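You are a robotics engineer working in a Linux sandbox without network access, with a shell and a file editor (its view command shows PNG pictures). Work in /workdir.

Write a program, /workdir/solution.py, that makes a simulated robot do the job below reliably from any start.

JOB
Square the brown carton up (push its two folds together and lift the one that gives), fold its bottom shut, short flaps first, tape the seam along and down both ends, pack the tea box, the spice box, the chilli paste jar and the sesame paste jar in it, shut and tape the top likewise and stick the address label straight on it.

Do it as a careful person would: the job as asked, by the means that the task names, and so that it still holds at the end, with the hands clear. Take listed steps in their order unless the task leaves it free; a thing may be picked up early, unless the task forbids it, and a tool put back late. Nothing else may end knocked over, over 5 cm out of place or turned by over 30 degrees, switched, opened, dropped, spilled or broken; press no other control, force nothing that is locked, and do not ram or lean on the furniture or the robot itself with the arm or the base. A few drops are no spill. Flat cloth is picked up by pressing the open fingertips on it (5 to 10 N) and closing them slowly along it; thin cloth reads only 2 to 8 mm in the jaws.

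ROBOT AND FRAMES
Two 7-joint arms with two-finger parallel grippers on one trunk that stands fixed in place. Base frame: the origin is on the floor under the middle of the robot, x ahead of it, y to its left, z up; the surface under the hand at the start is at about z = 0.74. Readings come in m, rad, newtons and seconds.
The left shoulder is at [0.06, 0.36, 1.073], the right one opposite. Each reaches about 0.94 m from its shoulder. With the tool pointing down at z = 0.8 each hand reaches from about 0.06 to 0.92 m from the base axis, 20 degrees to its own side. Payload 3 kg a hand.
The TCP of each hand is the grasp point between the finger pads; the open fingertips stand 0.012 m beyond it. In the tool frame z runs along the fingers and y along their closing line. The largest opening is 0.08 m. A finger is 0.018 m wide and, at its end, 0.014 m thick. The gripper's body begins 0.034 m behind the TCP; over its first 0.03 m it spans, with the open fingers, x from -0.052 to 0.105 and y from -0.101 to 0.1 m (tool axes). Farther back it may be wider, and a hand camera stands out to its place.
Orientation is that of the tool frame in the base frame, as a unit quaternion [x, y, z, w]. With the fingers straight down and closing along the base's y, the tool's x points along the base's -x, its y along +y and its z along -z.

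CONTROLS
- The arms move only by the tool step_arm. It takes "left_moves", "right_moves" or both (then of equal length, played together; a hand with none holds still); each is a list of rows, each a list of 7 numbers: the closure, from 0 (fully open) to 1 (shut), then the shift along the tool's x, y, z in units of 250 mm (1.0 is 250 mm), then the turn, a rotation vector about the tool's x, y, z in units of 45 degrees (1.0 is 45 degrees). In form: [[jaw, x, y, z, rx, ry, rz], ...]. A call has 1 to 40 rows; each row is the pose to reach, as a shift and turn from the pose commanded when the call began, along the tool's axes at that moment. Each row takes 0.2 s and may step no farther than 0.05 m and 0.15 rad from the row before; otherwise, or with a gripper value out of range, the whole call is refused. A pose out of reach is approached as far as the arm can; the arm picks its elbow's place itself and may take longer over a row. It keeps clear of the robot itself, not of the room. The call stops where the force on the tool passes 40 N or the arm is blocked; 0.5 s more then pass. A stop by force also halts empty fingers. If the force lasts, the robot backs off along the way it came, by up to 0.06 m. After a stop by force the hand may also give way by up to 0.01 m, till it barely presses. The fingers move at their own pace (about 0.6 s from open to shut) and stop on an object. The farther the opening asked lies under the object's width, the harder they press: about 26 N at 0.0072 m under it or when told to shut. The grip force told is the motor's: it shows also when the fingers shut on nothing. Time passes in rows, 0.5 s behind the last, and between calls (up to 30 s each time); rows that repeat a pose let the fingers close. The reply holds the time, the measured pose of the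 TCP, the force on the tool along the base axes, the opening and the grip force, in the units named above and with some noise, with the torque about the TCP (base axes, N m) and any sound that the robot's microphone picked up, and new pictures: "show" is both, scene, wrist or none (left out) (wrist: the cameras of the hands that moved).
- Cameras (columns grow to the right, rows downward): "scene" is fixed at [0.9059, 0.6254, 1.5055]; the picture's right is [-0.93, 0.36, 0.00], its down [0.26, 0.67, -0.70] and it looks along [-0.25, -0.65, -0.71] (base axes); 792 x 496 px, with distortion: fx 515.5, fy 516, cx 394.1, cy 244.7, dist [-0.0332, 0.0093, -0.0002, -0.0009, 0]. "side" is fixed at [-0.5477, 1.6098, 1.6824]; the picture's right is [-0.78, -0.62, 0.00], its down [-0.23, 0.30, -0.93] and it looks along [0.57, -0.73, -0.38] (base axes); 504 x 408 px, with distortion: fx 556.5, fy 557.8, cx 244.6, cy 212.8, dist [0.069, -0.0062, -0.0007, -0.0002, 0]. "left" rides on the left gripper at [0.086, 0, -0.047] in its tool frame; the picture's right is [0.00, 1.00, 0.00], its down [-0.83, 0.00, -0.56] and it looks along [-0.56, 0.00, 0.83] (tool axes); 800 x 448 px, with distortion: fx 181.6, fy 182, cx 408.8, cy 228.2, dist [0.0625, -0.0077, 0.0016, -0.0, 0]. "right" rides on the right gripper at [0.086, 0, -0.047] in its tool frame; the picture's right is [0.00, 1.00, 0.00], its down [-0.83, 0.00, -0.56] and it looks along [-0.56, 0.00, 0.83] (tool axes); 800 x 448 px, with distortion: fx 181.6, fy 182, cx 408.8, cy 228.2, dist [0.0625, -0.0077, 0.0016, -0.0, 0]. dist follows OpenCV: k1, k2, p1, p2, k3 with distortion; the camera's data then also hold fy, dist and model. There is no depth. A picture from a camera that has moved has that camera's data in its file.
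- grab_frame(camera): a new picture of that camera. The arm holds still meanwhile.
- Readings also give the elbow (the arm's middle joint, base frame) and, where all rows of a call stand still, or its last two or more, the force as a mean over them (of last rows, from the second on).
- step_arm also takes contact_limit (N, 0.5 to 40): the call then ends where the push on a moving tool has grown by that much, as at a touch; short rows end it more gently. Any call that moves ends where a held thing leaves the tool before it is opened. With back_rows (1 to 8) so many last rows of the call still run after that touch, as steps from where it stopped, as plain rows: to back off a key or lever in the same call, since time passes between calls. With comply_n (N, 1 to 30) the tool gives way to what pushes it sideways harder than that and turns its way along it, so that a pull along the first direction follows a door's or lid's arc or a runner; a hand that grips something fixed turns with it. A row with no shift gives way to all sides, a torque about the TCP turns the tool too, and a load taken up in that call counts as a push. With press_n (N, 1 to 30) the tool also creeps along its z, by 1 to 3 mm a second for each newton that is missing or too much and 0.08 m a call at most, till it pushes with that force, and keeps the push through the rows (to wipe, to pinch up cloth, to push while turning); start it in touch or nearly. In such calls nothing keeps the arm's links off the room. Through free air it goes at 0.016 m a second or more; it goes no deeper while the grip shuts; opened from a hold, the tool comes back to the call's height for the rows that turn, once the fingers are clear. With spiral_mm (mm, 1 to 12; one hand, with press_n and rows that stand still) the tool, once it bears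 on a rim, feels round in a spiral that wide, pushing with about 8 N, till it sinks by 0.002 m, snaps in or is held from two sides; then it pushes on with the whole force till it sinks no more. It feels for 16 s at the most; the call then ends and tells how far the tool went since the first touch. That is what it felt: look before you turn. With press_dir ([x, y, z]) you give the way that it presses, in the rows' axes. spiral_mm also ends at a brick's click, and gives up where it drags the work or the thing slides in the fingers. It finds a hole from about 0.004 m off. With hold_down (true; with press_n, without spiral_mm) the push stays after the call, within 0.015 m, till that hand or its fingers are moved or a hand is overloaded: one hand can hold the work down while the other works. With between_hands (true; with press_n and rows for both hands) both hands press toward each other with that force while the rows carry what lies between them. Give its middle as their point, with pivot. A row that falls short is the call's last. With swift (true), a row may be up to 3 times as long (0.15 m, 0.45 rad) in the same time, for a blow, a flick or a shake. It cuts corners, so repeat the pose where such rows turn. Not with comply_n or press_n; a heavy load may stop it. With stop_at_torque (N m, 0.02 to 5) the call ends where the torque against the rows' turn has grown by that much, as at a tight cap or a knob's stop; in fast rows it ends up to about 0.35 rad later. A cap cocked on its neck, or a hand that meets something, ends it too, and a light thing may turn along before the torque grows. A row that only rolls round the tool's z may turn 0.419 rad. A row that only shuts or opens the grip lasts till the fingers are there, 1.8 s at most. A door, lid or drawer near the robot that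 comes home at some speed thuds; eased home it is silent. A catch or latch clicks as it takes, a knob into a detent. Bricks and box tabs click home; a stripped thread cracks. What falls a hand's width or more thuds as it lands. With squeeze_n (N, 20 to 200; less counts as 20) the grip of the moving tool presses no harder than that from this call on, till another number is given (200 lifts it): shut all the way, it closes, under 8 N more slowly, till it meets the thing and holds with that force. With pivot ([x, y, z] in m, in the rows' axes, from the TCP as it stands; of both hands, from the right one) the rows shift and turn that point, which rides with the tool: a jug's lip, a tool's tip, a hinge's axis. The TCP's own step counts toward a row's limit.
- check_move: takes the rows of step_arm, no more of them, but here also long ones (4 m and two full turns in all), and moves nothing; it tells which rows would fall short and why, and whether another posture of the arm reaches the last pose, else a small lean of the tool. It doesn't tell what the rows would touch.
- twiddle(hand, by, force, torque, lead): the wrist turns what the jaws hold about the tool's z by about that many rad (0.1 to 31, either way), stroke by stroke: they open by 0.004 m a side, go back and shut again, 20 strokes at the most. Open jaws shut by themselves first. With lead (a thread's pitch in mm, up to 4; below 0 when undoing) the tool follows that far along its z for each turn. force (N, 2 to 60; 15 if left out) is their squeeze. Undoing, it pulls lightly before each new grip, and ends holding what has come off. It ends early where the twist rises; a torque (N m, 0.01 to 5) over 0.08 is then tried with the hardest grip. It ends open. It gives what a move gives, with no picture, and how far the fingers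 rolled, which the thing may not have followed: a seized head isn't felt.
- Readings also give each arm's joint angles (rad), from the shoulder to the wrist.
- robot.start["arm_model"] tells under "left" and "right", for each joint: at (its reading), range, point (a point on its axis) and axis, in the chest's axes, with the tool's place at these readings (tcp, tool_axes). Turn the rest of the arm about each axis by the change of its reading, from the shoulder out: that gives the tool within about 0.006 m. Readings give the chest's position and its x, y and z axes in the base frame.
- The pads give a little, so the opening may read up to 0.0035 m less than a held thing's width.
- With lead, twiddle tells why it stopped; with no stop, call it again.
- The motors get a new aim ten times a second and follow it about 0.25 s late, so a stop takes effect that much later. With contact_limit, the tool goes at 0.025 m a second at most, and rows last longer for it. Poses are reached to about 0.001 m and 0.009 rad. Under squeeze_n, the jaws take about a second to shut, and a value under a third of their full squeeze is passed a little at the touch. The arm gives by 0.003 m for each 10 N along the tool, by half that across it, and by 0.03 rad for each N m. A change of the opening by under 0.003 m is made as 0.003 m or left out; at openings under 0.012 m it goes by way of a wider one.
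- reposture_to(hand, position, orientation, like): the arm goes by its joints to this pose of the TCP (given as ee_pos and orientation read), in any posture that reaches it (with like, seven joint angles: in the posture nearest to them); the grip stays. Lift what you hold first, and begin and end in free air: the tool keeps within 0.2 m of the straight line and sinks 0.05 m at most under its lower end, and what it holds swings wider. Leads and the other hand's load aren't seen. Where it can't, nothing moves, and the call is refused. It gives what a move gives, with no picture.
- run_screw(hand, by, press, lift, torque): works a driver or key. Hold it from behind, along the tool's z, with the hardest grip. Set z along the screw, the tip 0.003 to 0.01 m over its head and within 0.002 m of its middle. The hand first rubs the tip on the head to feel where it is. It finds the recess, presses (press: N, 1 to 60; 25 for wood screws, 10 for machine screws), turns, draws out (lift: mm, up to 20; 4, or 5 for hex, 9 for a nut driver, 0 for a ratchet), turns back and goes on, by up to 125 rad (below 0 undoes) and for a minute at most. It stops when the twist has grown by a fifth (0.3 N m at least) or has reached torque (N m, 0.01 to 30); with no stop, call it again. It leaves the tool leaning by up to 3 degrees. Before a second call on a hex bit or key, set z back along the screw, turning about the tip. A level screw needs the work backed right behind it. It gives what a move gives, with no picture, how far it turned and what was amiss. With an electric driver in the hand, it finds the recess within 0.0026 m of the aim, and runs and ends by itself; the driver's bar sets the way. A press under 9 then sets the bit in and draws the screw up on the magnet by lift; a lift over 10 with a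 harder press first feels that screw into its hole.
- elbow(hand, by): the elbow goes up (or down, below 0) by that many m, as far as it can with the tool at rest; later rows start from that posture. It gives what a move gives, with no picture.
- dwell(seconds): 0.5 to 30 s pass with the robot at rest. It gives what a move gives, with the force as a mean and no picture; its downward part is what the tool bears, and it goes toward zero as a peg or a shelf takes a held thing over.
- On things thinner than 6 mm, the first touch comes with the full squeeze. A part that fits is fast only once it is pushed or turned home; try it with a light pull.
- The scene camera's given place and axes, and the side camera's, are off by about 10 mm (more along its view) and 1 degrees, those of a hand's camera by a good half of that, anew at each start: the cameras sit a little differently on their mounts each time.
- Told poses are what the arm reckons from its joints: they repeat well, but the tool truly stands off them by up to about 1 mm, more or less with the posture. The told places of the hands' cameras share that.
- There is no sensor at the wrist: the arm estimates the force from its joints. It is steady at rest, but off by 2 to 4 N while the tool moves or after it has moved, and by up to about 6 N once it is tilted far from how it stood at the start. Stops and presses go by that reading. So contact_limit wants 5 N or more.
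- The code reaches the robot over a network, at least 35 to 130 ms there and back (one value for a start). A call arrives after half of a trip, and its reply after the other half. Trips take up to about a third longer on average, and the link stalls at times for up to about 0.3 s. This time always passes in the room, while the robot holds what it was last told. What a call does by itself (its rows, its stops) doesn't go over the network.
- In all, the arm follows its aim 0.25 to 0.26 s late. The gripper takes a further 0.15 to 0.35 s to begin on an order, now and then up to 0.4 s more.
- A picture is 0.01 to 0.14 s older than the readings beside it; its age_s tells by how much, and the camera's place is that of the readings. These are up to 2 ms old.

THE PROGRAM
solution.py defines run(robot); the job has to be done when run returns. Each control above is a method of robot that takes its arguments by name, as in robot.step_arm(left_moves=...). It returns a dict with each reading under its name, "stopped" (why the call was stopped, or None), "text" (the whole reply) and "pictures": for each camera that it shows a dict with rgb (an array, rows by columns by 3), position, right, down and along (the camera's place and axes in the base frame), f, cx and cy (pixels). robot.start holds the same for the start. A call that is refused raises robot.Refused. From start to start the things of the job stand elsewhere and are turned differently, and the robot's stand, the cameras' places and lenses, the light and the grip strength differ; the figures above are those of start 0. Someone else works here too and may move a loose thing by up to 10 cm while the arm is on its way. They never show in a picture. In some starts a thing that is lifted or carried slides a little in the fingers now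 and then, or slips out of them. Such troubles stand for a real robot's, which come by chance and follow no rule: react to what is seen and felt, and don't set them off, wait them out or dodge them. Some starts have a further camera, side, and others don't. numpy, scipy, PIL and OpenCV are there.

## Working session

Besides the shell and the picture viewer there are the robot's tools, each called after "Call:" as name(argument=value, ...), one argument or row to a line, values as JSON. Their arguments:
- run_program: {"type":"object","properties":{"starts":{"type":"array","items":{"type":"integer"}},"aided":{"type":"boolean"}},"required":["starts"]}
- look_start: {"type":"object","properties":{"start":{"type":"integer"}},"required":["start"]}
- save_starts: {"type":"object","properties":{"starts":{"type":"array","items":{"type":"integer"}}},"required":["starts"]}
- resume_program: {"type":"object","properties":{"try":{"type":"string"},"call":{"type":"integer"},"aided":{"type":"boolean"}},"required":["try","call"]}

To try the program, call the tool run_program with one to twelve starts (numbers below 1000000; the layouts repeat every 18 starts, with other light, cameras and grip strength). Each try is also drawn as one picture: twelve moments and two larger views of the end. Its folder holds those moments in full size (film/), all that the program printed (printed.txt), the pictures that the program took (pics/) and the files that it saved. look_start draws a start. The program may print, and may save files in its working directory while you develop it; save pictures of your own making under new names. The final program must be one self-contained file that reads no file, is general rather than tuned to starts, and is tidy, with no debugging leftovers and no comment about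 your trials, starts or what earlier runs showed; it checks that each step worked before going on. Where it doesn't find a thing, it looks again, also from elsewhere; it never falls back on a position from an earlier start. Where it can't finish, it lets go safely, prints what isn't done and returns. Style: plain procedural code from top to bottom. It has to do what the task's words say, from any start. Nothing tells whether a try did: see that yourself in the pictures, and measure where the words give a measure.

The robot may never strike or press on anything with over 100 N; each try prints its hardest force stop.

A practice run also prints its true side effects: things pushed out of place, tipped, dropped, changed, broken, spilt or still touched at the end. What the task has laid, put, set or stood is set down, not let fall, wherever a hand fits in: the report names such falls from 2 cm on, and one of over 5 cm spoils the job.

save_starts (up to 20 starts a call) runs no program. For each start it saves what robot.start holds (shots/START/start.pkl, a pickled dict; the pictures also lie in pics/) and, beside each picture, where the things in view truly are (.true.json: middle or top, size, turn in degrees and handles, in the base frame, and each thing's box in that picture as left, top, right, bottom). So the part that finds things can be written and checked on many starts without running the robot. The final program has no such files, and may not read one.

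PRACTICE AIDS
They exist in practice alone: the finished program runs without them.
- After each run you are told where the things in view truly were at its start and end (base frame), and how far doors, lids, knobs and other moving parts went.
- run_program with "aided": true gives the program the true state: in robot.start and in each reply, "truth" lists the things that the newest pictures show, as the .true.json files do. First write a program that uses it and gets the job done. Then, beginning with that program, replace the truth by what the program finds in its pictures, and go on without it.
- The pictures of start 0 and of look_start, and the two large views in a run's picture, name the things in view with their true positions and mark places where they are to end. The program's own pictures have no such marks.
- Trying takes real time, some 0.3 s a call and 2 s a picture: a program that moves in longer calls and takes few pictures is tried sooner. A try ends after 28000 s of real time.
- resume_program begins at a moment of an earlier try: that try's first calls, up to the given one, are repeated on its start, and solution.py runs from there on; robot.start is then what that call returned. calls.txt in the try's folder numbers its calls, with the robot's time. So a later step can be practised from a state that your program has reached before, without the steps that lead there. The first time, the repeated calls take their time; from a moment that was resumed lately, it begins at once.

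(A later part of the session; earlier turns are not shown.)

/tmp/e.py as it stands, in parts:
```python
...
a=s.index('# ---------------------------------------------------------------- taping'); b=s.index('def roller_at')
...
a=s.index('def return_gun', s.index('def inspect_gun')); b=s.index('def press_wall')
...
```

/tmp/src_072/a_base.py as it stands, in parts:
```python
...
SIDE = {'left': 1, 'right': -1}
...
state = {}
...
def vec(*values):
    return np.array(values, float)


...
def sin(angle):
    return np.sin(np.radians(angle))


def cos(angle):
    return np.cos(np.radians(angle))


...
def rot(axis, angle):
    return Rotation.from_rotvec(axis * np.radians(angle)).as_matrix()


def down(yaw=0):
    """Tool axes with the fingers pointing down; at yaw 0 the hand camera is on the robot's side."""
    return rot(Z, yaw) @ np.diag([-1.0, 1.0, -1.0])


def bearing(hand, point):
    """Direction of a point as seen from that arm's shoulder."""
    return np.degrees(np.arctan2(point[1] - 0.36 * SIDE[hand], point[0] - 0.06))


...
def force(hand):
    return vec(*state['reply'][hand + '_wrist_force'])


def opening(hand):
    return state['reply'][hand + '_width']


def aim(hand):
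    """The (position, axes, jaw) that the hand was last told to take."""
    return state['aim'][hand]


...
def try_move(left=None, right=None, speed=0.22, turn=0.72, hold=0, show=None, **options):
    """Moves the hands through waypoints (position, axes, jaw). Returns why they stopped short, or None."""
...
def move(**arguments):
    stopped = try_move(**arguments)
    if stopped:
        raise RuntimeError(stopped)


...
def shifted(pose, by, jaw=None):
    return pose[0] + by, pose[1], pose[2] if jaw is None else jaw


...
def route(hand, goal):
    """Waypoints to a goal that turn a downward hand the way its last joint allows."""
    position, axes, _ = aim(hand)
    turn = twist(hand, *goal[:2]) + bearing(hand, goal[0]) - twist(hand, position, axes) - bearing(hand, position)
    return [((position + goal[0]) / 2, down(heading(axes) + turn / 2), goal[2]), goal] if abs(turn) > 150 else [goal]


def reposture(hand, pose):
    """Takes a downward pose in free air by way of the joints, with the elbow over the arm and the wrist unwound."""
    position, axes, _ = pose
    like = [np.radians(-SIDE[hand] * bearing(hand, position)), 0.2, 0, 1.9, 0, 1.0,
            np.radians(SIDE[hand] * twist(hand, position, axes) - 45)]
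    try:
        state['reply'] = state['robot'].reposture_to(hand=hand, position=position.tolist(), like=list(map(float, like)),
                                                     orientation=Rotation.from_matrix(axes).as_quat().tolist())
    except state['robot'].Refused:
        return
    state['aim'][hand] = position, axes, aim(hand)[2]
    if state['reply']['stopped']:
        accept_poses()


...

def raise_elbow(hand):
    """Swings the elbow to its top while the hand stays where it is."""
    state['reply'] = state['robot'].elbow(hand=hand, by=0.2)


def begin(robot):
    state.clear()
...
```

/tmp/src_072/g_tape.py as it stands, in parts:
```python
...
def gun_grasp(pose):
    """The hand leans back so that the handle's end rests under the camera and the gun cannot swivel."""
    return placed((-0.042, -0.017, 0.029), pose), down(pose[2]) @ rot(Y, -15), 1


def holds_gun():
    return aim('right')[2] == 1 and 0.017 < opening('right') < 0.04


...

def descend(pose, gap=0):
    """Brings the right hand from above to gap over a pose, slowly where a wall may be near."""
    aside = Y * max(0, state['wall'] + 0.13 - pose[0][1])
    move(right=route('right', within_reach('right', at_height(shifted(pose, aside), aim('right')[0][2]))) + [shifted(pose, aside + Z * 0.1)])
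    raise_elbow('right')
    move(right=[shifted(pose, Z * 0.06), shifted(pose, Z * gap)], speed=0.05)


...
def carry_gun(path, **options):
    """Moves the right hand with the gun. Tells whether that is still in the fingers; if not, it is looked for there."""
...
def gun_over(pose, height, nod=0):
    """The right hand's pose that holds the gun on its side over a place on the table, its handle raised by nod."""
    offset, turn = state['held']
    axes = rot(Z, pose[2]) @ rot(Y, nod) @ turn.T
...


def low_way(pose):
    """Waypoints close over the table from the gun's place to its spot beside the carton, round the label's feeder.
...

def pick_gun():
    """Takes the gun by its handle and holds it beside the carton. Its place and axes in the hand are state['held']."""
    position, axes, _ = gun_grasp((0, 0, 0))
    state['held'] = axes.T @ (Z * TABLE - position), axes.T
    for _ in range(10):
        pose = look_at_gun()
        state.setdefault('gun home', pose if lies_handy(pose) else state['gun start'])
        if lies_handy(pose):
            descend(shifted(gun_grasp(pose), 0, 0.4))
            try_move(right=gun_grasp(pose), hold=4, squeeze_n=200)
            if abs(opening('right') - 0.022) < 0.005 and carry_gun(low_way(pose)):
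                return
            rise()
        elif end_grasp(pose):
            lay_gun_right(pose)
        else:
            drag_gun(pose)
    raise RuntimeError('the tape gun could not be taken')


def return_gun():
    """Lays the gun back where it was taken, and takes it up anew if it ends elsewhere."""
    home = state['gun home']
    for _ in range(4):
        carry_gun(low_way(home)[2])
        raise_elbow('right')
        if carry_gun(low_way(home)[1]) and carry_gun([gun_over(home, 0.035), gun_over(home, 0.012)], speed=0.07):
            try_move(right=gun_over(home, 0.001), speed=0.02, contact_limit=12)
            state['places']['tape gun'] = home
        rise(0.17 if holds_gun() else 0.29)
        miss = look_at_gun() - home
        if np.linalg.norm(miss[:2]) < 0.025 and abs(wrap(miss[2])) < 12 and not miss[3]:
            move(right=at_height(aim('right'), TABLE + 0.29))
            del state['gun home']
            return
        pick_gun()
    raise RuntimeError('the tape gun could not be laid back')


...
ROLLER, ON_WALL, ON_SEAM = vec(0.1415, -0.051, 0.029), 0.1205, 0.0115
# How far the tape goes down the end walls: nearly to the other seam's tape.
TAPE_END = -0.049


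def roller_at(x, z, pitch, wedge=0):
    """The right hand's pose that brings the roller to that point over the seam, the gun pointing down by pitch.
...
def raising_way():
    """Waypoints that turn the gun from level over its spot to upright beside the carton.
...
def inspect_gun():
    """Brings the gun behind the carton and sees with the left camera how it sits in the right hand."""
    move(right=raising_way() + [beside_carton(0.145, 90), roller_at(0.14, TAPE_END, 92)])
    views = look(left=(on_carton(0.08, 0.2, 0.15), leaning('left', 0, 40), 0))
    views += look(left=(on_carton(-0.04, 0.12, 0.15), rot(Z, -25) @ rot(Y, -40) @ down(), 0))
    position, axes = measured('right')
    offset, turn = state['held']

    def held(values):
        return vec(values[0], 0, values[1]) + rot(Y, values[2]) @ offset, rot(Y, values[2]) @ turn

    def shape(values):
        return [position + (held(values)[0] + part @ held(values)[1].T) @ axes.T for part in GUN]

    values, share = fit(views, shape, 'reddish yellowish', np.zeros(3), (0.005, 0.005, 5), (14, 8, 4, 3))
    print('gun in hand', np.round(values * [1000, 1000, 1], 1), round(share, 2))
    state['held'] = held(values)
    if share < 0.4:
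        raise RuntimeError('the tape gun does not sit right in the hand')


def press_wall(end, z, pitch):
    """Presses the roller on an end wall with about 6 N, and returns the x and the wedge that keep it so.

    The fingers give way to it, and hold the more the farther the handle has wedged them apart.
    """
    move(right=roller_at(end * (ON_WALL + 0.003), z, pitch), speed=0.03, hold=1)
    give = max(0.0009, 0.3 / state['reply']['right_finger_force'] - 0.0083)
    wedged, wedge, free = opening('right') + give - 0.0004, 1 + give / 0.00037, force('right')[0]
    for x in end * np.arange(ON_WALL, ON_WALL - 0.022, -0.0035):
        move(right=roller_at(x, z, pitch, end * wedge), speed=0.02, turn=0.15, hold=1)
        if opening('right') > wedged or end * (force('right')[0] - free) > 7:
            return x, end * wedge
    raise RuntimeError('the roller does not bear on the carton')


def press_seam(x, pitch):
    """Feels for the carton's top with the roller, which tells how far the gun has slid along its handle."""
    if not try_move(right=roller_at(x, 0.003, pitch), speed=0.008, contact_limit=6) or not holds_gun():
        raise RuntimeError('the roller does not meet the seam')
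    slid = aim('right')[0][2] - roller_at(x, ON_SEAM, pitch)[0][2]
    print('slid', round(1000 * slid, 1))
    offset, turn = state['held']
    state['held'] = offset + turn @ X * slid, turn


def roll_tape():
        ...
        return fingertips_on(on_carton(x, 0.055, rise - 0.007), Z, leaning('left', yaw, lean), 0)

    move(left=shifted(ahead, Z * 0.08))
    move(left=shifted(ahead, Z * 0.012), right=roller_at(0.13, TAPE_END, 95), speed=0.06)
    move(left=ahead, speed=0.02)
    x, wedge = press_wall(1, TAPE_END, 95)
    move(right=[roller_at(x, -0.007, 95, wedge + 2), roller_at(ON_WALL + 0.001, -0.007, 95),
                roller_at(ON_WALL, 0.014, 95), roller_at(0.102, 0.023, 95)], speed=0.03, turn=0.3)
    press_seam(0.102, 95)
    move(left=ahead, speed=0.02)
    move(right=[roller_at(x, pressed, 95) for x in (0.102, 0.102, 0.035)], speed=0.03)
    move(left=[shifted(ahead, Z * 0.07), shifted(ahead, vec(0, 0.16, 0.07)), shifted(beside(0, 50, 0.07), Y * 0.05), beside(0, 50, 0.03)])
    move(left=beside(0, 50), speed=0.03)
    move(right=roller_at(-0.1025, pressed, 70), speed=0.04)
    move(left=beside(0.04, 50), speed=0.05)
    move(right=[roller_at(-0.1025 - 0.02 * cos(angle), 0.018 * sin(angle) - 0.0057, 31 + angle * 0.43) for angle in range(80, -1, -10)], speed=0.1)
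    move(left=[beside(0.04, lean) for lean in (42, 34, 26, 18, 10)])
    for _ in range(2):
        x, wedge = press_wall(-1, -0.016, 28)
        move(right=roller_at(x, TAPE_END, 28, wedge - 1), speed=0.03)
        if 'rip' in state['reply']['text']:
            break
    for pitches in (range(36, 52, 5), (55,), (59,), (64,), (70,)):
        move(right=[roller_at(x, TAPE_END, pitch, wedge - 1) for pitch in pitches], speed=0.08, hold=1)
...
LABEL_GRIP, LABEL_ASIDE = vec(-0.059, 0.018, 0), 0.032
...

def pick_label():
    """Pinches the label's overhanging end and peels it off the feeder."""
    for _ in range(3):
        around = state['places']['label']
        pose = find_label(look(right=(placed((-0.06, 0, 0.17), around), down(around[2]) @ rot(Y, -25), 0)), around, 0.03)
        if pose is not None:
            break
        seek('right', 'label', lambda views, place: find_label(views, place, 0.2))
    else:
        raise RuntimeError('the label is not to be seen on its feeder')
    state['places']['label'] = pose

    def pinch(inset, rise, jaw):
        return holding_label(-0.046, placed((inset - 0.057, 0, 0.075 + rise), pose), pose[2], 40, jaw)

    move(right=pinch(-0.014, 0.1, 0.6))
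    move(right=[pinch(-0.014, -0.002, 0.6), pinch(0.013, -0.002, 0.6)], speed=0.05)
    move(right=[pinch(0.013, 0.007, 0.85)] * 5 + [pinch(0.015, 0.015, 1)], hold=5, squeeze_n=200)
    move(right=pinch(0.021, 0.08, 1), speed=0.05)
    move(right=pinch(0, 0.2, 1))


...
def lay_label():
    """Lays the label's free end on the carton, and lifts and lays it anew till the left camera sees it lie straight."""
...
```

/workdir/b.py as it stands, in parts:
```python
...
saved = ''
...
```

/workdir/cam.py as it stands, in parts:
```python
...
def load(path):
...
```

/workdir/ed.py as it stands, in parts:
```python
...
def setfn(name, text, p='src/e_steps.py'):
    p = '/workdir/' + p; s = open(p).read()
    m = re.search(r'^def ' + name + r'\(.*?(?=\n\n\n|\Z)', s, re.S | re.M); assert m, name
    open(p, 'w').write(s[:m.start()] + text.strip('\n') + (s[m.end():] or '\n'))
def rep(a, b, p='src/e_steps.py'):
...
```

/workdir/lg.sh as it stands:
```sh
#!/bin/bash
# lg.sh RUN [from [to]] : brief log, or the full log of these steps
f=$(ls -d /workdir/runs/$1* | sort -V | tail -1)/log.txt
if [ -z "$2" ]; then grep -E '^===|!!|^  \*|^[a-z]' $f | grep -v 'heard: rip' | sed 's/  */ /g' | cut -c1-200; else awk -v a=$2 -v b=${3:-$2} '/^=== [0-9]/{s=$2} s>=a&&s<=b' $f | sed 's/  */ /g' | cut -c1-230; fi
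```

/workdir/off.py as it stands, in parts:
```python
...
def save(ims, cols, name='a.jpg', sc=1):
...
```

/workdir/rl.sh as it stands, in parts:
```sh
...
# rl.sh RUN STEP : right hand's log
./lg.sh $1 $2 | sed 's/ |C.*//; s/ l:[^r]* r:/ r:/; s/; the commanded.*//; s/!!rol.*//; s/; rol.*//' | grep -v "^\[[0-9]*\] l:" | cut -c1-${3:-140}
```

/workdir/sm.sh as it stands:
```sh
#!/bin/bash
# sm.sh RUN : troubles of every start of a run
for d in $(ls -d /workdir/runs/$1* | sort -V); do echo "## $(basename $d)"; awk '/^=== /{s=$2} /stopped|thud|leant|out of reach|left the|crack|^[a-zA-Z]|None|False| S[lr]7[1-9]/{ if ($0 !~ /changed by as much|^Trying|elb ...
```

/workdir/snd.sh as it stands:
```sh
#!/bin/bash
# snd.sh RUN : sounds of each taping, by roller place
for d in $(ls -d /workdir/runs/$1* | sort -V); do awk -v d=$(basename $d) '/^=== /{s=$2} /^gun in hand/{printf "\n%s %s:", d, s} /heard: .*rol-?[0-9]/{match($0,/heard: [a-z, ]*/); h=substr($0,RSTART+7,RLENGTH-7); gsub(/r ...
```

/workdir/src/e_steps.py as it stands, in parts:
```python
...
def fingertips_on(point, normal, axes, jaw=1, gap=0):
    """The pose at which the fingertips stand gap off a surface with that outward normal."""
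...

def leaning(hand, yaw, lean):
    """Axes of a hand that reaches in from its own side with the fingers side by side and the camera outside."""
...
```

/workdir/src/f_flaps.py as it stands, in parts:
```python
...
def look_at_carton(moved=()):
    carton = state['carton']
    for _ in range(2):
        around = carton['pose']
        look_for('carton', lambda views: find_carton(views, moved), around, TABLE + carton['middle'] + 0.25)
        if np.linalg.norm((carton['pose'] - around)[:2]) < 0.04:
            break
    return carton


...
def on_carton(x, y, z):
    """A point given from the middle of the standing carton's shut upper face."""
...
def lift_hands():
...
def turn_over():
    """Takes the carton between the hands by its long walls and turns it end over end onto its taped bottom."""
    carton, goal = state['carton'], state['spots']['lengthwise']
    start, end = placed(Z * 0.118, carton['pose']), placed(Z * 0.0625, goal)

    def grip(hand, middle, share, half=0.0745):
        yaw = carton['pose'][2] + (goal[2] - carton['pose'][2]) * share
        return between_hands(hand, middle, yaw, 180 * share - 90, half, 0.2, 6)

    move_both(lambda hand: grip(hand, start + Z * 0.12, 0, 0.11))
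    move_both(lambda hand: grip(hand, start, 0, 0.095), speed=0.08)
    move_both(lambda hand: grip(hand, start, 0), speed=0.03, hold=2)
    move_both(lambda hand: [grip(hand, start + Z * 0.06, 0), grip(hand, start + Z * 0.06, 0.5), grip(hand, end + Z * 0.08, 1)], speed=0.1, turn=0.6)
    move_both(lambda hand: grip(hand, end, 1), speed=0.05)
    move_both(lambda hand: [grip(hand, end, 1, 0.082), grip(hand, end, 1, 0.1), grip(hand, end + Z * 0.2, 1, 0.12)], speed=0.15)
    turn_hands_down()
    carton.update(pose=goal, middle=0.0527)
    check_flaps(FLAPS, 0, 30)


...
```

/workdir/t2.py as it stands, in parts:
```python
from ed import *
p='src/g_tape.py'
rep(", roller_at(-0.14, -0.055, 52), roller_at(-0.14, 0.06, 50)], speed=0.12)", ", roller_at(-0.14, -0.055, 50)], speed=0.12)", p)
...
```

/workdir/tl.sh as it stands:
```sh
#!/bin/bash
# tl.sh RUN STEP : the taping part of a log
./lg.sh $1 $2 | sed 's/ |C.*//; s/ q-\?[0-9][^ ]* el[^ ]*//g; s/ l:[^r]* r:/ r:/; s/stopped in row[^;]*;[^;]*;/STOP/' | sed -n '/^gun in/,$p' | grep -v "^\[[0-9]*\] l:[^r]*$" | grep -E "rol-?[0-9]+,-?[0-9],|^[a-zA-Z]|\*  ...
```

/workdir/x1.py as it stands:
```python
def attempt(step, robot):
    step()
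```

```bash
cd /workdir && cat ed.py && cat > /tmp/p.py <<'E'
import sys; sys.path.insert(0,'/workdir')
from ed import *
A='src/a_base.py'; G='src/g_tape.py'; F='src/f_flaps.py'; D='src/d_things.py'
rep('''def reposture(hand, pose):
    """Takes a downward pose in free air by way of the joints, with the elbow over the arm and the wrist unwound."""
    position, axes, _ = pose
    like = [np.radians(-SIDE[hand] * bearing(hand, position)), 0.2, 0, 1.9, 0, 1.0,''','''def reposture(hand, pose, inward=0):
    """Takes a downward pose in free air by way of the joints, with the wrist unwound and the elbow swung inward by that angle."""
    position, axes, _ = pose
    like = [np.radians(inward - SIDE[hand] * bearing(hand, position)), 0.2, np.radians(-inward), 1.9, 0, 1.0,''',A)
rep('''def raise_elbow(hand):
    """Swings the elbow to its top while the hand stays where it is."""
    state['reply'] = state['robot'].elbow(hand=hand, by=0.2)


''','',A)
rep('''def descend(pose, gap=0):''','''def off_wall(pose):
    """How far the right elbow has to swing inward for the hand to work at this pose."""
    return np.interp(pose[0][1] - state['wall'], (0.12, 0.22), (30, 0))


def descend(pose, gap=0):''',G)
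rep('''    raise_elbow('right')
    move(right=[shifted(pose, Z * 0.06)''','''    reposture('right', aim('right'), off_wall(pose))
    move(right=[shifted(pose, Z * 0.06)''',G)
rep('''        carry_gun(low_way(home)[2])
        raise_elbow('right')
        if carry_gun(low_way(home)[1]) and''','''        settle_elbow(off_wall(gun_grasp(home)))
        if carry_gun(low_way(home)[:0:-1]) and''',G)
rep('''def pick_gun():''','''def settle_elbow(inward):
    """Sets the right elbow while the gun is held over its spot."""
    if carry_gun(gun_over(state['spots']['gun'], 0.045, 15)):
        reposture('right', aim('right'), inward)


def pick_gun():''',G)
rep('''    move(right=raising_way() + [beside''','''    settle_elbow(0)
    move(right=raising_way() + [beside''',G)
# wedge tracking
rep('''            if abs(opening('right') - 0.022) < 0.005 and carry_gun(low_way(pose)):''','''            state['handle'] = opening('right')
            if abs(state['handle'] - 0.022) < 0.005 and carry_gun(low_way(pose)):''',G)
setfn('press_wall','''def wedging():
    """The angle by which the handle stands askew between the fingers, as their opening tells."""
    return max(0, opening('right') - state['handle'] - 0.0005) / WEDGE


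def press_wall(end, z, pitch, askew=0):
    """Presses the roller on an end wall with about 6 N, and returns the x and the wedge that keep it so.

    The fingers give way to it, and hold the more the farther the handle has wedged them apart.
    """
    move(right=roller_at(end * (ON_WALL + 0.003), z, pitch, askew), speed=0.03, hold=1)
    give = max(0.0009, 0.3 / state['reply']['right_finger_force'] - 0.0083)
    wedge, free = end * (1 + give / WEDGE), force('right')[0]
    for x in end * np.arange(ON_WALL, ON_WALL - 0.022, -0.0035):
        move(right=roller_at(x, z, pitch, wedge), speed=0.02, turn=0.15, hold=1)
        if opening('right') > state['handle'] + give - 0.0004 or end * (force('right')[0] - free) > 7:
            return x, wedge
    raise RuntimeError('the roller does not bear on the carton')
''',G)
setfn('press_seam','''def press_seam(x, pitch, askew):
    """Feels for the carton's top with the roller, which tells how far the gun has slid along its handle."""
    move(right=roller_at(x, 0.023, pitch, askew), speed=0.03)
    if not try_move(right=roller_at(x, 0.001, pitch, askew), speed=0.008, contact_limit=6) or not holds_gun():
        raise RuntimeError('the roller does not meet the seam')
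    slid = aim('right')[0][2] - roller_at(x, ON_SEAM, pitch, askew)[0][2]
    print('slid', round(1000 * slid, 1), round(askew, 1))
    offset, turn = state['held']
    state['held'] = offset + turn @ X * slid, turn
''',G)
rep('''TAPE_END = -0.049
''','''TAPE_END = -0.049
# How far the fingers open for each degree by which the handle wedges them apart.
WEDGE = 0.00037
''',G)
rep('''    press_seam(0.102, 95)
    move(left=ahead, speed=0.02)
    move(right=[roller_at(x, pressed, 95) for x''','''    askew = wedging()
    press_seam(0.102, 95 - askew, askew)
    move(left=ahead, speed=0.02)
    move(right=[roller_at(x, pressed, 95 - askew, askew) for x''',G)
rep("roller_at(-0.1025, pressed, 70), speed=0.04)","roller_at(-0.1025, pressed, 70, askew), speed=0.04)",G)
rep('''    move(right=[roller_at(-0.1025 - 0.02 * cos(angle), 0.018 * sin(angle) - 0.0057, 31 + angle * 0.43) for angle in range(80, -1, -10)], speed=0.1)''',
'''    move(right=[roller_at(-0.1025 - 0.02 * cos(angle), 0.018 * sin(angle) - 0.0057, 31 + angle * 0.43, askew)
                for angle in range(80, -1, -10)], speed=0.1)''',G)
rep('''    for _ in range(2):
        x, wedge = press_wall(-1, -0.016, 28)
        move(right=roller_at(x, TAPE_END, 28, wedge - 1), speed=0.03)
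        if 'rip' in state['reply']['text']:
            break
    for pitches in (range(36, 52, 5), (55,), (59,), (64,), (70,)):
        move(right=[roller_at(x, TAPE_END, pitch, wedge - 1)''','''    x, wedge = press_wall(-1, -0.016, 28, min(askew, wedging()))
    for z, wedge in ((TAPE_END, wedge - 1), (TAPE_END - 0.006, wedge - 2)):
        move(right=roller_at(x, z, 28, wedge), speed=0.03)
        if 'rip' in state['reply']['text']:
            break
    for pitches in (range(36, 52, 5), (55,), (59,), (64,), (70,)):
        move(right=[roller_at(x, z, pitch, wedge)''',G)
E
python3 /tmp/p.py && python3 b.py 8 8 072_start28 x=x1.py
```

```text
import re
def setfn(name, text, p='src/e_steps.py'):
    p = '/workdir/' + p; s = open(p).read()
    m = re.search(r'^def ' + name + r'\(.*?(?=\n\n\n|\Z)', s, re.S | re.M); assert m, name
    open(p, 'w').write(s[:m.start()] + text.strip('\n') + (s[m.end():] or '\n'))
def rep(a, b, p='src/e_steps.py'):
    p = '/workdir/' + p; s = open(p).read(); assert s.count(a) == 1, (s.count(a), a)
    open(p, 'w').write(s.replace(a, b))
resume at call 89
```

Call:
resume_program(
  try="072_start28",
  call=89,
  aided=true,
)

```text
start 28: the program ran to its end; ended at 364 s after 55 calls; force stops 0; side effects: none; picture: runs/076_start28/film.png
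truly, at the start (base frame, m): brown carton middle [0.534, 0.059, 0.742], turned -58.0 degrees; tea box middle [0.759, 0.347, 0.777], turned -4.0 degrees; brown carton inside top [0.496, 0.036, 0.818], turned -58.0 degrees; spice box middle [0.699, 0.123, 0.775], turned -81.0 degrees; chilli paste jar middle [0.493, 0.322, 0.777], turned -18.0 degrees; sesame paste jar middle [0.67, 0.245, 0.773], turned 37.0 degrees; address label middle [0.882, -0.262, 0.815], turned -89.0 degrees; brown carton back bottom flap middle [0.539, -0.115, 0.751], turned to 0.0 degrees (shut 90.0, open 0.0); brown carton back wall middle [0.614, -0.067, 0.751], turned to 178.0 degrees (shut 90.0, open 0.0); brown carton front bottom flap middle [0.459, 0.012, 0.742], turned to 0.0 degrees (shut 90.0, open 0.0); brown carton left bottom flap middle [0.446, 0.04, 0.748], turned to 0.0 degrees (shut 90.0, open 0.0); brown carton left wall middle [0.518, 0.085, 0.748], turned to 2.0 degrees (shut 90.0, open 0.0); brown carton back top flap middle [0.689, -0.02, 0.751], turned to 0.0 degrees (shut 90.0, open 0.0); brown carton left top flap middle [0.59, 0.13, 0.748], turned to 0.0 degrees (shut 90.0, open 0.0); brown carton front top flap middle [0.609, 0.107, 0.742], turned to 0.0 degrees (shut 90.0, open 0.0); red tape gun middle [0.603, -0.403, 0.769], turned 22.0 degrees
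truly, at the end (base frame, m): brown carton middle [0.579, -0.048, 0.866], turned 0.0 degrees; tea box middle [0.479, 0.678, 0.777], turned -90.0 degrees; brown carton inside top [0.579, 0.028, 0.911], turned 0.0 degrees; spice box middle [0.479, 0.785, 0.775], turned -90.0 degrees; chilli paste jar middle [0.58, 0.783, 0.777], turned -117.0 degrees; sesame paste jar middle [0.58, 0.678, 0.773], turned 40.0 degrees; address label middle [0.882, -0.262, 0.815], turned -89.0 degrees; red tape gun middle [0.608, -0.401, 0.769], turned 22.0 degrees; brown carton back bottom flap middle [0.585, 0.067, 0.917], turned to 90.3 degrees (shut 90.0, open 0.0); brown carton back wall middle [0.586, 0.105, 0.866], turned to 92.5 degrees (shut 90.0, open 0.0); brown carton left bottom flap middle [0.513, 0.027, 0.913], turned to 90.0 degrees (shut 90.0, open 0.0); brown carton right bottom flap middle [0.651, 0.03, 0.913], turned to 90.0 degrees (shut 90.0, open 0.0); brown carton front bottom flap middle [0.579, -0.01, 0.917], turned to 90.3 degrees (shut 90.0, open 0.0); brown carton left wall middle [0.475, 0.029, 0.866], turned to 87.5 degrees (shut 90.0, open 0.0); brown carton back top flap middle [0.586, 0.104, 0.778], turned to 1.8 degrees (shut 90.0, open 0.0); brown carton right wall middle [0.689, 0.028, 0.866], turned to 87.5 degrees (shut 90.0, open 0.0)
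truly, parts that move: brown carton back bottom flap turns from 90 (shut) to 0 (open) degrees: 0 at the start, 0 to 90.3 on the way, 90.3 at the end; brown carton back wall turns from 90 (shut) to 0 (open) degrees: 178 at the start, 45 to 178 on the way, 92.5 at the end; brown carton front bottom flap turns from 90 (shut) to 0 (open) degrees: 0 at the start, 0 to 90.4 on the way, 90.3 at the end; brown carton left bottom flap turns from 90 (shut) to 0 (open) degrees: 0 at the start, 0 to 110.1 on the way, 90 at the end; brown carton left wall turns from 90 (shut) to 0 (open) degrees: 2 at the start, 2 to 135 on the way, 87.5 at the end; brown carton back top flap turns from 90 (shut) to 0 (open) degrees: 0 at the start, -0.2 to 1.8 on the way, 1.8 at the end; brown carton left top flap turns from 90 (shut) to 0 (open) degrees: 0 at the start, 0 to 0 on the way, 0 at the end; brown carton front top flap turns from 90 (shut) to 0 (open) degrees: 0 at the start, 0 to 2.8 on the way, 0.9 at the end
```

```bash
cd /workdir && ./lg.sh 076 8 | sed 's/ |C.*//; s/ l:[^r]* r:/ r:/; s/!!rol.*//' | grep -v "^\[[0-9]*\] l:" | grep -E "repos|leant|el[0-9]|^tape|slid|gun" | cut -c1-170; ./snd.sh 076; python3 b.py 18 18 072_start26 x=x1.py
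```

```text
 * gun 604,-402 21.7 1.0 (90 60 90) true 603,-403,769 y22 t0 
[92] reposture_to r:571,-422,869 F-0,-1,-1 w48 
[97] reposture_to r:577,-197,863 F-0,-2,-3 w22 
gun in hand [-2. -1.5 2.6] 0.59
slid 5.3 0.0
[127] reposture_to r:570,-198,862 F1,-0,-3 w22 
 * gun 608,-400 22.1 1.0 (89 61 91) true 608,-401,769 y22 t0 
tape 3 3 3 3 4 6 6 7 6 7 7 7 7 6 6 7 7 9 9 9 7 7 7 7 7 7 7 7 7 7
[143] reposture_to l:550,360,1100 e-12,182,40 F1,-1,0 w80 
[144] reposture_to r:550,-360,1100 e-11,-238,40 F-1,1,0 w80 

076_start28 8: r@88,-36/26 r@101,23/22 rr@37,12/22 rrrrr@-99,9/22 r@-101,15/26 r@-98,-15/27 S@-85,-26/27
resume at call 325
```

Call:
resume_program(
  try="072_start26",
  call=325,
  aided=true,
)

```text
start 26: the program ran to its end; ended at 848 s after 30 calls; force stops 0; side effects: order back top is still touched; order front top is still touched; order gun is still touched; picture: runs/077_start26/film.png
truly, at the start (base frame, m): brown carton middle [0.624, -0.103, 0.742], turned -83.0 degrees; tea box middle [0.631, 0.087, 0.777], turned 116.0 degrees; brown carton inside top [0.579, -0.108, 0.818], turned -83.0 degrees; spice box middle [0.519, 0.193, 0.775], turned 60.0 degrees; chilli paste jar middle [0.805, 0.118, 0.777], turned 128.0 degrees; sesame paste jar middle [0.616, 0.181, 0.773], turned 35.0 degrees; address label middle [0.891, -0.436, 0.815], turned -74.0 degrees; brown carton back bottom flap middle [0.553, -0.262, 0.751], turned to 0.0 degrees (shut 90.0, open 0.0); brown carton right bottom flap middle [0.56, -0.292, 0.744], turned to -0.0 degrees (shut 90.0, open 0.0); brown carton back wall middle [0.641, -0.252, 0.751], turned to 178.0 degrees (shut 90.0, open 0.0); brown carton front bottom flap middle [0.535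, -0.113, 0.742], turned to 0.0 degrees (shut 90.0, open 0.0); brown carton left bottom flap middle [0.536, -0.083, 0.748], turned to 0.0 degrees (shut 90.0, open 0.0); brown carton left wall middle [0.62, -0.073, 0.748], turned to 2.0 degrees (shut 90.0, open 0.0); brown carton back top flap middle [0.729, -0.242, 0.751], turned to 0.0 degrees (shut 90.0, open 0.0); brown carton front top flap middle [0.712, -0.093, 0.742], turned to 0.0 degrees (shut 90.0, open 0.0); brown carton left top flap middle [0.705, -0.063, 0.748], turned to 0.0 degrees (shut 90.0, open 0.0)
truly, at the end (base frame, m): brown carton middle [0.601, -0.047, 0.792], turned 179.0 degrees; tea box middle [0.559, 0.062, 0.785], turned 89.0 degrees; brown carton inside top [0.603, 0.03, 0.748], turned 179.0 degrees; spice box middle [0.644, 0.063, 0.782], turned 88.0 degrees; chilli paste jar middle [0.644, -0.009, 0.784], turned 38.0 degrees; sesame paste jar middle [0.556, -0.008, 0.78], turned 23.0 degrees; address label middle [0.891, -0.436, 0.815], turned -74.0 degrees; brown carton right top flap middle [0.531, 0.033, 0.839], turned to 90.0 degrees (shut 90.0, open 0.0); brown carton right wall middle [0.493, 0.033, 0.792], turned to 87.7 degrees (shut 90.0, open 0.0); red tape gun middle [0.689, 0.027, 1.006], turned -4.0 degrees; brown carton back top flap middle [0.598, 0.069, 0.843], turned to 90.3 degrees (shut 90.0, open 0.0); brown carton front top flap middle [0.602, -0.009, 0.843], turned to 90.3 degrees (shut 90.0, open 0.0); brown carton right bottom flap middle [0.531, 0.033, 0.745], turned to 89.7 degrees (shut 90.0, open 0.0); brown carton back wall middle [0.599, 0.107, 0.792], turned to 92.3 degrees (shut 90.0, open 0.0); brown carton back bottom flap middle [0.598, 0.069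, 0.742], turned to 90.0 degrees (shut 90.0, open 0.0); brown carton left top flap middle [0.669, 0.027, 0.839], turned to 90.0 degrees (shut 90.0, open 0.0)
truly, parts that move: brown carton back bottom flap turns from 90 (shut) to 0 (open) degrees: 0 at the start, 0 to 90.3 on the way, 90 at the end; brown carton right bottom flap turns from 90 (shut) to 0 (open) degrees: -0 at the start, -0 to 109.8 on the way, 89.7 at the end; brown carton back wall turns from 90 (shut) to 0 (open) degrees: 178 at the start, 45 to 178 on the way, 92.3 at the end; brown carton front bottom flap turns from 90 (shut) to 0 (open) degrees: 0 at the start, 0 to 90.3 on the way, 90 at the end; brown carton left bottom flap turns from 90 (shut) to 0 (open) degrees: 0 at the start, 0 to 110.7 on the way, 89.7 at the end; brown carton left wall turns from 90 (shut) to 0 (open) degrees: 2 at the start, 2 to 135 on the way, 87.7 at the end; brown carton back top flap turns from 90 (shut) to 0 (open) degrees: 0 at the start, -100.1 to 90.3 on the way, 90.3 at the end; brown carton front top flap turns from 90 (shut) to 0 (open) degrees: 0 at the start, -101 to 90.3 on the way, 90.3 at the end
```

```bash
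cd /workdir && ./tl.sh 077 18; ./sm.sh 077
```

```text
gun in hand [0.8 0.5 3.4] 0.61
[346] F-0,-2,-4 w22 !!rol130,0,-49 T0.04 a-0.2 
[348] F0,-1,-6 w22 !!rol123,-1,-50 T0.23 a-0.0 
[349] e2,-1,2 F4,-2,-5 w27 !!rip; rol80,5,-29 T-0.69 a-1.5 
[350] e2,-1,1 F5,-2,-5 w28 !!rol77,5,-31 T-0.79 a-1.6 
[351] F-0,-1,-5 w27 !!rip; rol102,0,23 T0.09 a-0.1 
[352] F1,-2,-6 w27 !!rol68,2,29 T0.14 a-0.1 
[353] e1,-0,7 F2,-1,-2 w27 !!rip; stopped in row 12 (right hand): the force on the tool changed by a
slid -3.9 11.1
failed move:136 < roll_tape:1660 < tape_seam:1702 < go:1951 RuntimeError: a pose was out of reach
crashed RuntimeError: a pose was out of reach
## 077_start26
18: [355] l:530,34,857 e1,1,5 F-3,3,15 w52 r:652,29,1044 e3,0,8 F4,-2,7 w35 !!right hand out of reach, approached as far as the arm can: row 14 (row 14: the arm would mee
18: failed move:136 < roll_tape:1660 < tape_seam:1702 < go:1951 RuntimeError: a pose was out of reach
18: crashed RuntimeError: a pose was out of reach
```

```bash
cd /workdir && ls runs/077_start26/film runs/077_start26/pics | head -40; python3 -c "
from PIL import Image
im=Image.open('runs/077_start26/film.png'); print(im.size)
w,h=im.size
im.crop((0,int(h*0.52),w,h)).convert('RGB').save('pics/a.jpg',quality=85)"; ./lg.sh 077 18 | tail -8 | cut -c1-250
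```

```text
runs/077_start26/film:
00_0s.png
01_47s.png
02_84s.png
03_110s.png
04_140s.png
05_205s.png
06_261s.png
07_373s.png
08_463s.png
09_573s.png
10_786s.png
11_848s.png

runs/077_start26/pics:
382_left.json
382_left.png
382_right.json
382_right.png
383_right.json
383_right.png
392_left.json
392_left.png
393_left.json
393_left.png
(1280, 1000)
[351] l:529,33,857 e0,1,5 F-2,-1,14 w50 r:751,26,1048 F-0,-1,-5 w27 !!heard: rip; rol102,0,23 T0.09 a-0.1 
[352] l:529,33,857 e0,1,5 F-2,-1,15 w50 r:715,26,1054 F1,-2,-6 w27 !!rol68,2,29 T0.14 a-0.1 
[353] r:717,26,1038 e1,-0,7 F2,-1,-2 w27 !!heard: rip; stopped in row 12 (right hand): the force on the tool changed by as much as was asked; the commanded pose now lies on the row's line, as f 
slid -3.9 11.1
[354] l:530,34,858 e1,1,5 F-4,3,16 w52 
[355] l:530,34,857 e1,1,5 F-3,3,15 w52 r:652,29,1044 e3,0,8 F4,-2,7 w35 !!right hand out of reach, approached as far as the arm can: row 14 (row 14: the arm would meet the other arm; short by 0.004 m and 0.0 rad) 
failed move:136 < roll_tape:1660 < tape_seam:1702 < go:1951 RuntimeError: a pose was out of reach
crashed RuntimeError: a pose was out of reach
```

View /workdir/pics/a.jpg

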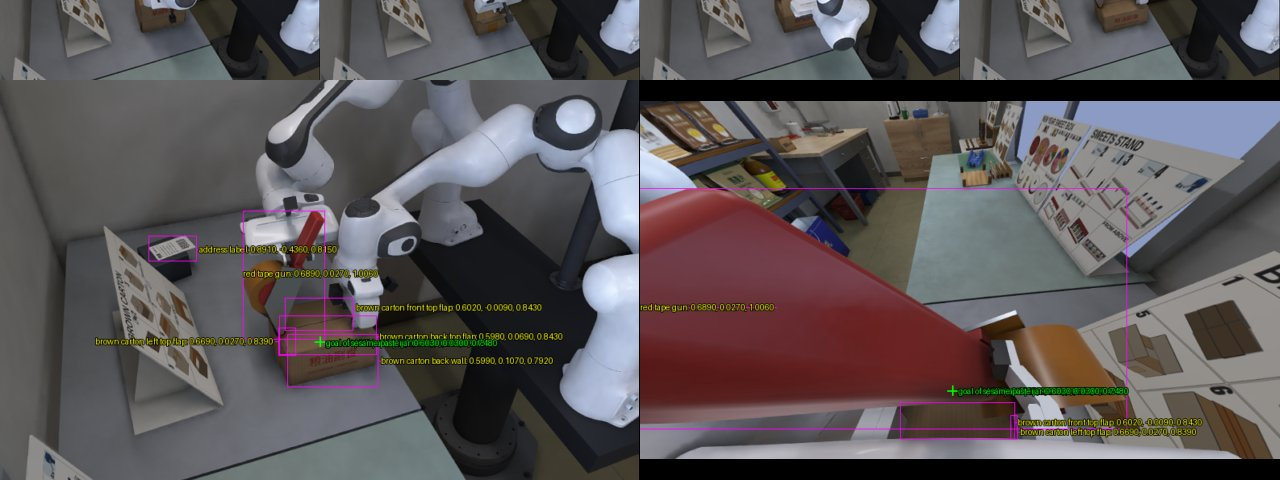

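```bash
cd /workdir && cat > /tmp/p.py <<'E'
import sys; sys.path.insert(0,'/workdir')
from ed import *
G='src/g_tape.py'
rep('''    return max(0, opening('right') - state['handle'] - 0.0005) / WEDGE
''','''    return np.interp(opening('right') - state['handle'], (0.0007, 0.002, 0.01), (0, 9, 31))
''',G)
rep('''# How far the fingers open for each degree by which the handle wedges them apart.
WEDGE = 0.00037
''','',G)
rep("give / WEDGE","give / 0.00037",G)
rep("give = max(0.0009, 0.3 / state['reply']['right_finger_force'] - 0.0083)","give = np.clip(0.3 / state['reply']['right_finger_force'] - 0.0083, 0.0009, 0.0046)",G)
rep('''    press_seam(0.102, 95 - askew, askew)''','''    first = 0.102 - 0.0003 * askew
    press_seam(first, 95 - askew, askew)''',G)
rep("for x in (0.102, 0.102, 0.035)]","for x in (first, first, 0.035 + 0.003 * askew)]",G)
E
python3 /tmp/p.py && python3 b.py 18 18 072_start26 x=x1.py
```

```text
resume at call 325
```

Call:
resume_program(
  try="072_start26",
  call=325,
  aided=true,
)

```text
start 26: the program ran to its end; ended at 974 s after 97 calls; force stops 0; side effects: none; picture: runs/078_start26/film.png
truly, at the start (base frame, m): brown carton middle [0.624, -0.103, 0.742], turned -83.0 degrees; tea box middle [0.631, 0.087, 0.777], turned 116.0 degrees; brown carton inside top [0.579, -0.108, 0.818], turned -83.0 degrees; spice box middle [0.519, 0.193, 0.775], turned 60.0 degrees; chilli paste jar middle [0.805, 0.118, 0.777], turned 128.0 degrees; sesame paste jar middle [0.616, 0.181, 0.773], turned 35.0 degrees; address label middle [0.891, -0.436, 0.815], turned -74.0 degrees; brown carton back bottom flap middle [0.553, -0.262, 0.751], turned to 0.0 degrees (shut 90.0, open 0.0); brown carton right bottom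 flap middle [0.56, -0.292, 0.744], turned to -0.0 degrees (shut 90.0, open 0.0); brown carton back wall middle [0.641, -0.252, 0.751], turned to 178.0 degrees (shut 90.0, open 0.0); brown carton front bottom flap middle [0.535, -0.113, 0.742], turned to 0.0 degrees (shut 90.0, open 0.0); brown carton left bottom flap middle [0.536, -0.083, 0.748], turned to 0.0 degrees (shut 90.0, open 0.0); brown carton left wall middle [0.62, -0.073, 0.748], turned to 2.0 degrees (shut 90.0, open 0.0); brown carton back top flap middle [0.729, -0.242, 0.751], turned to 0.0 degrees (shut 90.0, open 0.0); brown carton front top flap middle [0.712, -0.093, 0.742], turned to 0.0 degrees (shut 90.0, open 0.0); brown carton left top flap middle [0.705, -0.063, 0.748], turned to 0.0 degrees (shut 90.0, open 0.0)
truly, at the end (base frame, m): brown carton middle [0.602, -0.045, 0.792], turned 179.0 degrees; address label middle [0.891, -0.436, 0.815], turned -74.0 degrees; brown carton back top flap middle [0.598, 0.07, 0.843], turned to 90.3 degrees (shut 90.0, open 0.0); brown carton back wall middle [0.599, 0.109, 0.792], turned to 92.4 degrees (shut 90.0, open 0.0); red tape gun middle [0.697, -0.528, 0.769], turned -4.0 degrees; brown carton right top flap middle [0.532, 0.034, 0.839], turned to 90.0 degrees (shut 90.0, open 0.0); brown carton left top flap middle [0.669, 0.029, 0.839], turned to 90.0 degrees (shut 90.0, open 0.0); brown carton front top flap middle [0.603, -0.007, 0.843], turned to 90.3 degrees (shut 90.0, open 0.0)
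truly, parts that move: brown carton back bottom flap turns from 90 (shut) to 0 (open) degrees: 0 at the start, 0 to 90 on the way, 90 at the end; brown carton right bottom flap turns from 90 (shut) to 0 (open) degrees: -0 at the start, -0 to -0 on the way, -0 at the end; brown carton back wall turns from 90 (shut) to 0 (open) degrees: 178 at the start, 92.3 to 178 on the way, 92.4 at the end; brown carton front bottom flap turns from 90 (shut) to 0 (open) degrees: 0 at the start, 0 to 90 on the way, 90 at the end; brown carton left bottom flap turns from 90 (shut) to 0 (open) degrees: 0 at the start, 0 to 0 on the way, 0 at the end; brown carton left wall turns from 90 (shut) to 0 (open) degrees: 2 at the start, 2 to 87.7 on the way, 87.6 at the end; brown carton back top flap turns from 90 (shut) to 0 (open) degrees: 0 at the start, 0 to 90.3 on the way, 90.3 at the end; brown carton front top flap turns from 90 (shut) to 0 (open) degrees: 0 at the start, 0 to 90.3 on the way, 90.3 at the end
```

```bash
cd /workdir && ./tl.sh 078 18; ./sm.sh 078
```

```text
gun in hand [0.7 0.3 3.3] 0.62
[366] F-0,-0,-6 w22 !!rol130,0,-49 T0.06 a-0.1 
[368] F-0,-0,-5 w22 !!rol123,0,-49 T0.01 a-0.0 
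[369] e2,-1,1 F4,-1,-4 w26 !!rip; rol89,3,-35 T-0.72 a-1.8 
[370] e2,-1,1 F4,-1,-5 w26 !!rol86,3,-35 T-0.77 a-1.8 
[371] F0,-0,-6 w22 !!rip; rol101,0,23 T0.19 a0.1 
[372] F1,-0,-6 w22 !!rol101,0,23 T0.25 a0.1 
[373] e-0,-0,15 F-1,0,-2 w22 !!rip; stopped in row 8 (right hand): the force on the tool changed by 
slid 4.4 0.0
[375] e1,0,3 F1,-3,4 w22 !!rip, rip; rol36,1,12 T0.26 a-0.0 
[378] e1,-0,2 F1,-1,5 w22 !!rip, rip, rip, rip; rol-97,1,11 T-0.47 a-1.4 
[380] e-0,-1,-3 F0,-1,-4 w22 !!rol-123,-1,-9 T0.32 a0.1 
[382] e0,-1,-3 F1,-1,-4 w22 !!rol-123,-1,-18 T0.26 a-0.3 
[383] e-2,-1,-4 F-4,-1,-5 w27 !!rip; rol-101,-1,14 T1.03 a0.8 
[384] e-1,-1,-3 F-6,-1,-5 w27 !!rip, snap, rip; rol-99,-1,-16 T0.93 a0.8 
[385] e-1,-1,-2 F-7,-2,-2 w28 !!snap; rol-86,-3,-26 T0.92 a0.7 
[386] e0,-1,-3 F0,-1,-4 w25 !!rol-138,-1,-51 T0.23 a-0.7 
 * gun 626,-420 19.6 1.0 (89 62 90) true 625,-421,769 y19 t0 
 * gun 626,-420 19.5 1.0 (89 60 90) true 625,-421,769 y19 t0 
 * gun 626,-420 19.6 1.0 (89 60 89) true 625,-421,769 y19 t0 
 * gun 697,-527 -3.7 1.0 (90 60 90) true 697,-528,769 y-4 t0 
tape 3 3 4 3 4 6 6 6 6 6 6 6 6 6 6 8 8 8 9 10 7 7 7 7 7 7 6 7 7 6
The carton is packed, taped and labelled.
## 078_start26
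18: [339] r:596,-418,848 e-1,-221,-0 F0,-0,-1 w0 !!stopped in row 7 (right hand): the held thing left the tool; the commanded pose is now the measured one 
18: [349] r:598,-494,848 e1,-297,0 F0,0,-1 w0 !!stopped in row 5 (right hand): the held thing left the tool; the commanded pose is now the measured one 
18: [391] r:593,-472,850 e0,69,-0 F-0,1,-0 w0 !!stopped in row 8 (right hand): the held thing left the tool; the commanded pose is now the measured one 
18: tape334346666666666888917777776776
18: The carton is packed, taped and labelled.
```

```bash
cd /workdir && for s in 29 32; do ./lg.sh 072_start$s 19 | sed 's/ |C.*//' | sed -n '/^label lies/,$p' | head -12 | cut -c1-260; done; python3 - <<'E'
import pickle,glob,numpy as np
for s in (25,27,29,30,32,35):
    R=pickle.load(open(f'runs/072_start{s}/replies.pkl','rb'))
    for n,(r,st) in R.items():
        if r['right_width']<.003 and 'left' in r['pictures'] and n>280: print(s,n,np.round(r['right_ee_pos'],2),np.round(r['right_joint angles'],1),np.round(r['right_elbow'],2))
E
```

```text
label lies [-0.4 1.8 -0.3] 0.78
[386] l:682,60,885 F-3,-0,2 w40 
[387] l:683,60,860 e1,-1,2 F-0,-1,5 w0 
[388] r:601,84,891 F0,1,-0 w12 
[389] r:562,87,901 F1,1,1 w12 
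[390] r:557,60,913 e27,223,-108 F2,1,1 w12 !!right hand out of reach, approached as far as the arm can: row 1 (row 1: the arm would meet the other arm; short by 0.01 m and 0.0 rad) 
failed move:136 < press_label:1659 < stick_label:1668 < go:1816 RuntimeError: a pose was out of reach
Trying again to stick the label on: a pose was out of reach.
[391] l:682,61,1059 F-1,-0,-1 w10 Sl706 
[392] r:558,60,1007 e0,0,-53 F-0,0,-1 w16 !!right hand out of reach, approached as far as the arm can: row 8 (row 8: the arm would meet the other arm; short by 0.012 m and 0.0 rad) 
[393] reposture_to l:550,360,1100 e-132,300,41 F-1,-1,1 w10 
[394] reposture_to r:550,-360,1100 e-8,-421,94 F0,2,-1 w16 
label lies [-2.3 1.3 0.1] 0.78
[315] l:643,64,885 F1,-0,3 w17 
[316] l:643,64,860 e0,0,2 F-2,1,6 w0 
[317] r:561,84,892 F1,-2,0 w12 
[318] r:521,85,902 F1,-2,-1 w12 
[319] r:491,-164,1021 F1,-2,-1 w12 q1.8,-0.4,-1.1,2.5,-1.2,1.2,-0.0 el148,-435,1378 
[320] l:610,87,860 F-0,-2,2 w0 
[321] l:554,73,866 F1,0,0 w0 
[322] l:554,88,866 F-1,0,0 w0 
[323] l:554,88,956 F0,2,1 w0 r:492,-165,1022 F1,-1,-1 w12 q1.8,-0.4,-1.1,2.5,-1.2,1.2,-0.0 el147,-434,1379 
[324] l:581,183,1043 F-1,-1,-0 w80 r:581,-117,1043 F0,0,-2 w80 q2.2,-0.8,-1.5,2.0,-0.7,1.1,-0.7 el254,-504,1293
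[325] reposture_to r:581,-118,1048 e1,-1,5 F0,-0,-2 w80 q2.1,-0.8,-1.5,2.0,-0.7,1.1,-0.7 el251,-506,1294 !!the right forearm leant on something, up to 23 N; stopped (right hand): the arm was blocked (forearm on something outside);
25 313 [0.54 0.09 0.89] [ 1.2  0.6 -0.3  1.7 -0.7  1.  -0. ] [ 0.18 -0.14  1.28]
27 334 [0.56 0.08 0.89] [ 1.3  0.7 -0.5  1.7 -0.5  0.9 -0.2] [ 0.16 -0.12  1.27]
29 385 [0.6  0.08 0.89] [ 1.4  0.8 -0.7  1.6 -0.3  0.9 -0.3] [ 0.17 -0.1   1.24]
30 311 [0.54 0.08 0.89] [ 1.8  1.  -1.1  1.8  0.1  0.8 -0.5] [ 0.07 -0.07  1.22]
32 314 [0.56 0.08 0.89] [ 1.5  0.8 -0.7  1.7 -0.3  0.8 -0.3] [ 0.14 -0.1   1.26]
35 310 [0.56 0.08 0.89] [ 1.4  0.7 -0.6  1.7 -0.5  0.9 -0.2] [ 0.15 -0.11  1.27]
```

```bash
cd /workdir && cat > /tmp/p.py <<'E'
import sys; sys.path.insert(0,'/workdir')
from ed import *
A='src/a_base.py'; G='src/g_tape.py'; F='src/f_flaps.py'; D='src/d_things.py'
setfn('press_label','''def on_label(x, y, z, lean=0):
    """The left hand's pose with its fingertips at a point given from the label's middle on the carton."""
    return fingertips_on(on_carton(x, LABEL_ASIDE + y, z), Z, rot(Z, state['carton']['pose'][2]) @ rot(Y, lean) @ down(-180))


def release_label():
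    """Holds the label's far end down and lets go of the near end."""
    move(left=[on_label(0.06, 0, 0.07, 20)] * 4 + [on_label(0.038, 0, 0.025, 20)], speed=0.1)
    move(left=on_label(0.038, 0, -0.002, 20), speed=0.03, hold=2)
    start, frame = shifted(aim('right'), 0, 0.85), rot(Z, state['carton']['pose'][2])
    move(right=start, hold=3)
    del state['places']['label on feeder']
    move(right=shifted(start, frame @ vec(-0.04, 0, 0.01)), speed=0.02)
    move(right=[shifted(start, frame @ vec(-0.08, 0, 0.03)), shifted(start, frame @ vec(-0.08, -0.09, 0.06))], speed=0.1)
    reposture('right', (on_carton(-0.05, -0.28, 0.2), leaning('right', 0, 12), 0))


def press_label():
    """Dabs all of the label on, as rubbing would drag the carton."""
    dabs = [(x, y) for x in np.linspace(0.047, -0.047, 6) for y in (-0.022, 0.022)]
    move(left=route('left', on_label(0.038, 0, 0.04, 20)), speed=0.15)
    move(left=[on_label(x, y, z) for x, y in dabs for z in (0.008, 0.002, -0.002, -0.002, 0.008)], speed=0.1)
    lift_hands()
'''.replace("del state['places']['label on feeder']","state['label laid'] = True"),G)
rep('''    pick_label()
    lay_label()
    press_label()
''','''    if 'label laid' not in state:
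        pick_label()
        lay_label()
        release_label()
    press_label()
''',G)
rep('''    carton, goal = state['carton'], state['spots']['lengthwise']
''','''    carton, goal = state['carton'], state['spots']['lengthwise']
    if carton['middle'] < 0.1:
        return
''',F)
E
python3 /tmp/p.py; for d in $(ls -d runs/05[5-9]* runs/06* runs/07* | sort -V); do [ -f $d/log.txt ] && awk -v d=$(basename $d) '/^=== /{s=$2} /left the tool/{match($0,/[lr]:[-0-9,]+ (e[-0-9,]+ )?F[-0-9,]+ w[0-9]( |$)/); split(substr($0,RSTART,RLENGTH),a," "); o=o" "s":"a[1]} END{if(o)print d,o}' $d/log.txt; done
```

```text
057_start26  1:l:520,194,867
058_start26  14:l:520,675,890
059_start26  18:r:652,-541,854
063_start18  1: 8:r:676,-426,919
063_start20  14: 18:r:655,-240,1100 18: 18:
064_start18  8:
065_start18  8:r:581,-236,1130
069_start18  8:
072_start24  1:
072_start26  8:r:596,-395,848 8:r:596,-370,848 18:r:596,-354,848 18:r:596,-542,849 18:r:598,-197,849
072_start27  1:l:591,611,895 14: 14:
072_start31  1:
072_start33  1:l:654,448,894
072_start34  8:r:621,-137,1026 8: 8:
078_start26  18:r:596,-418,848 18:r:598,-494,848 18:r:593,-472,850
```

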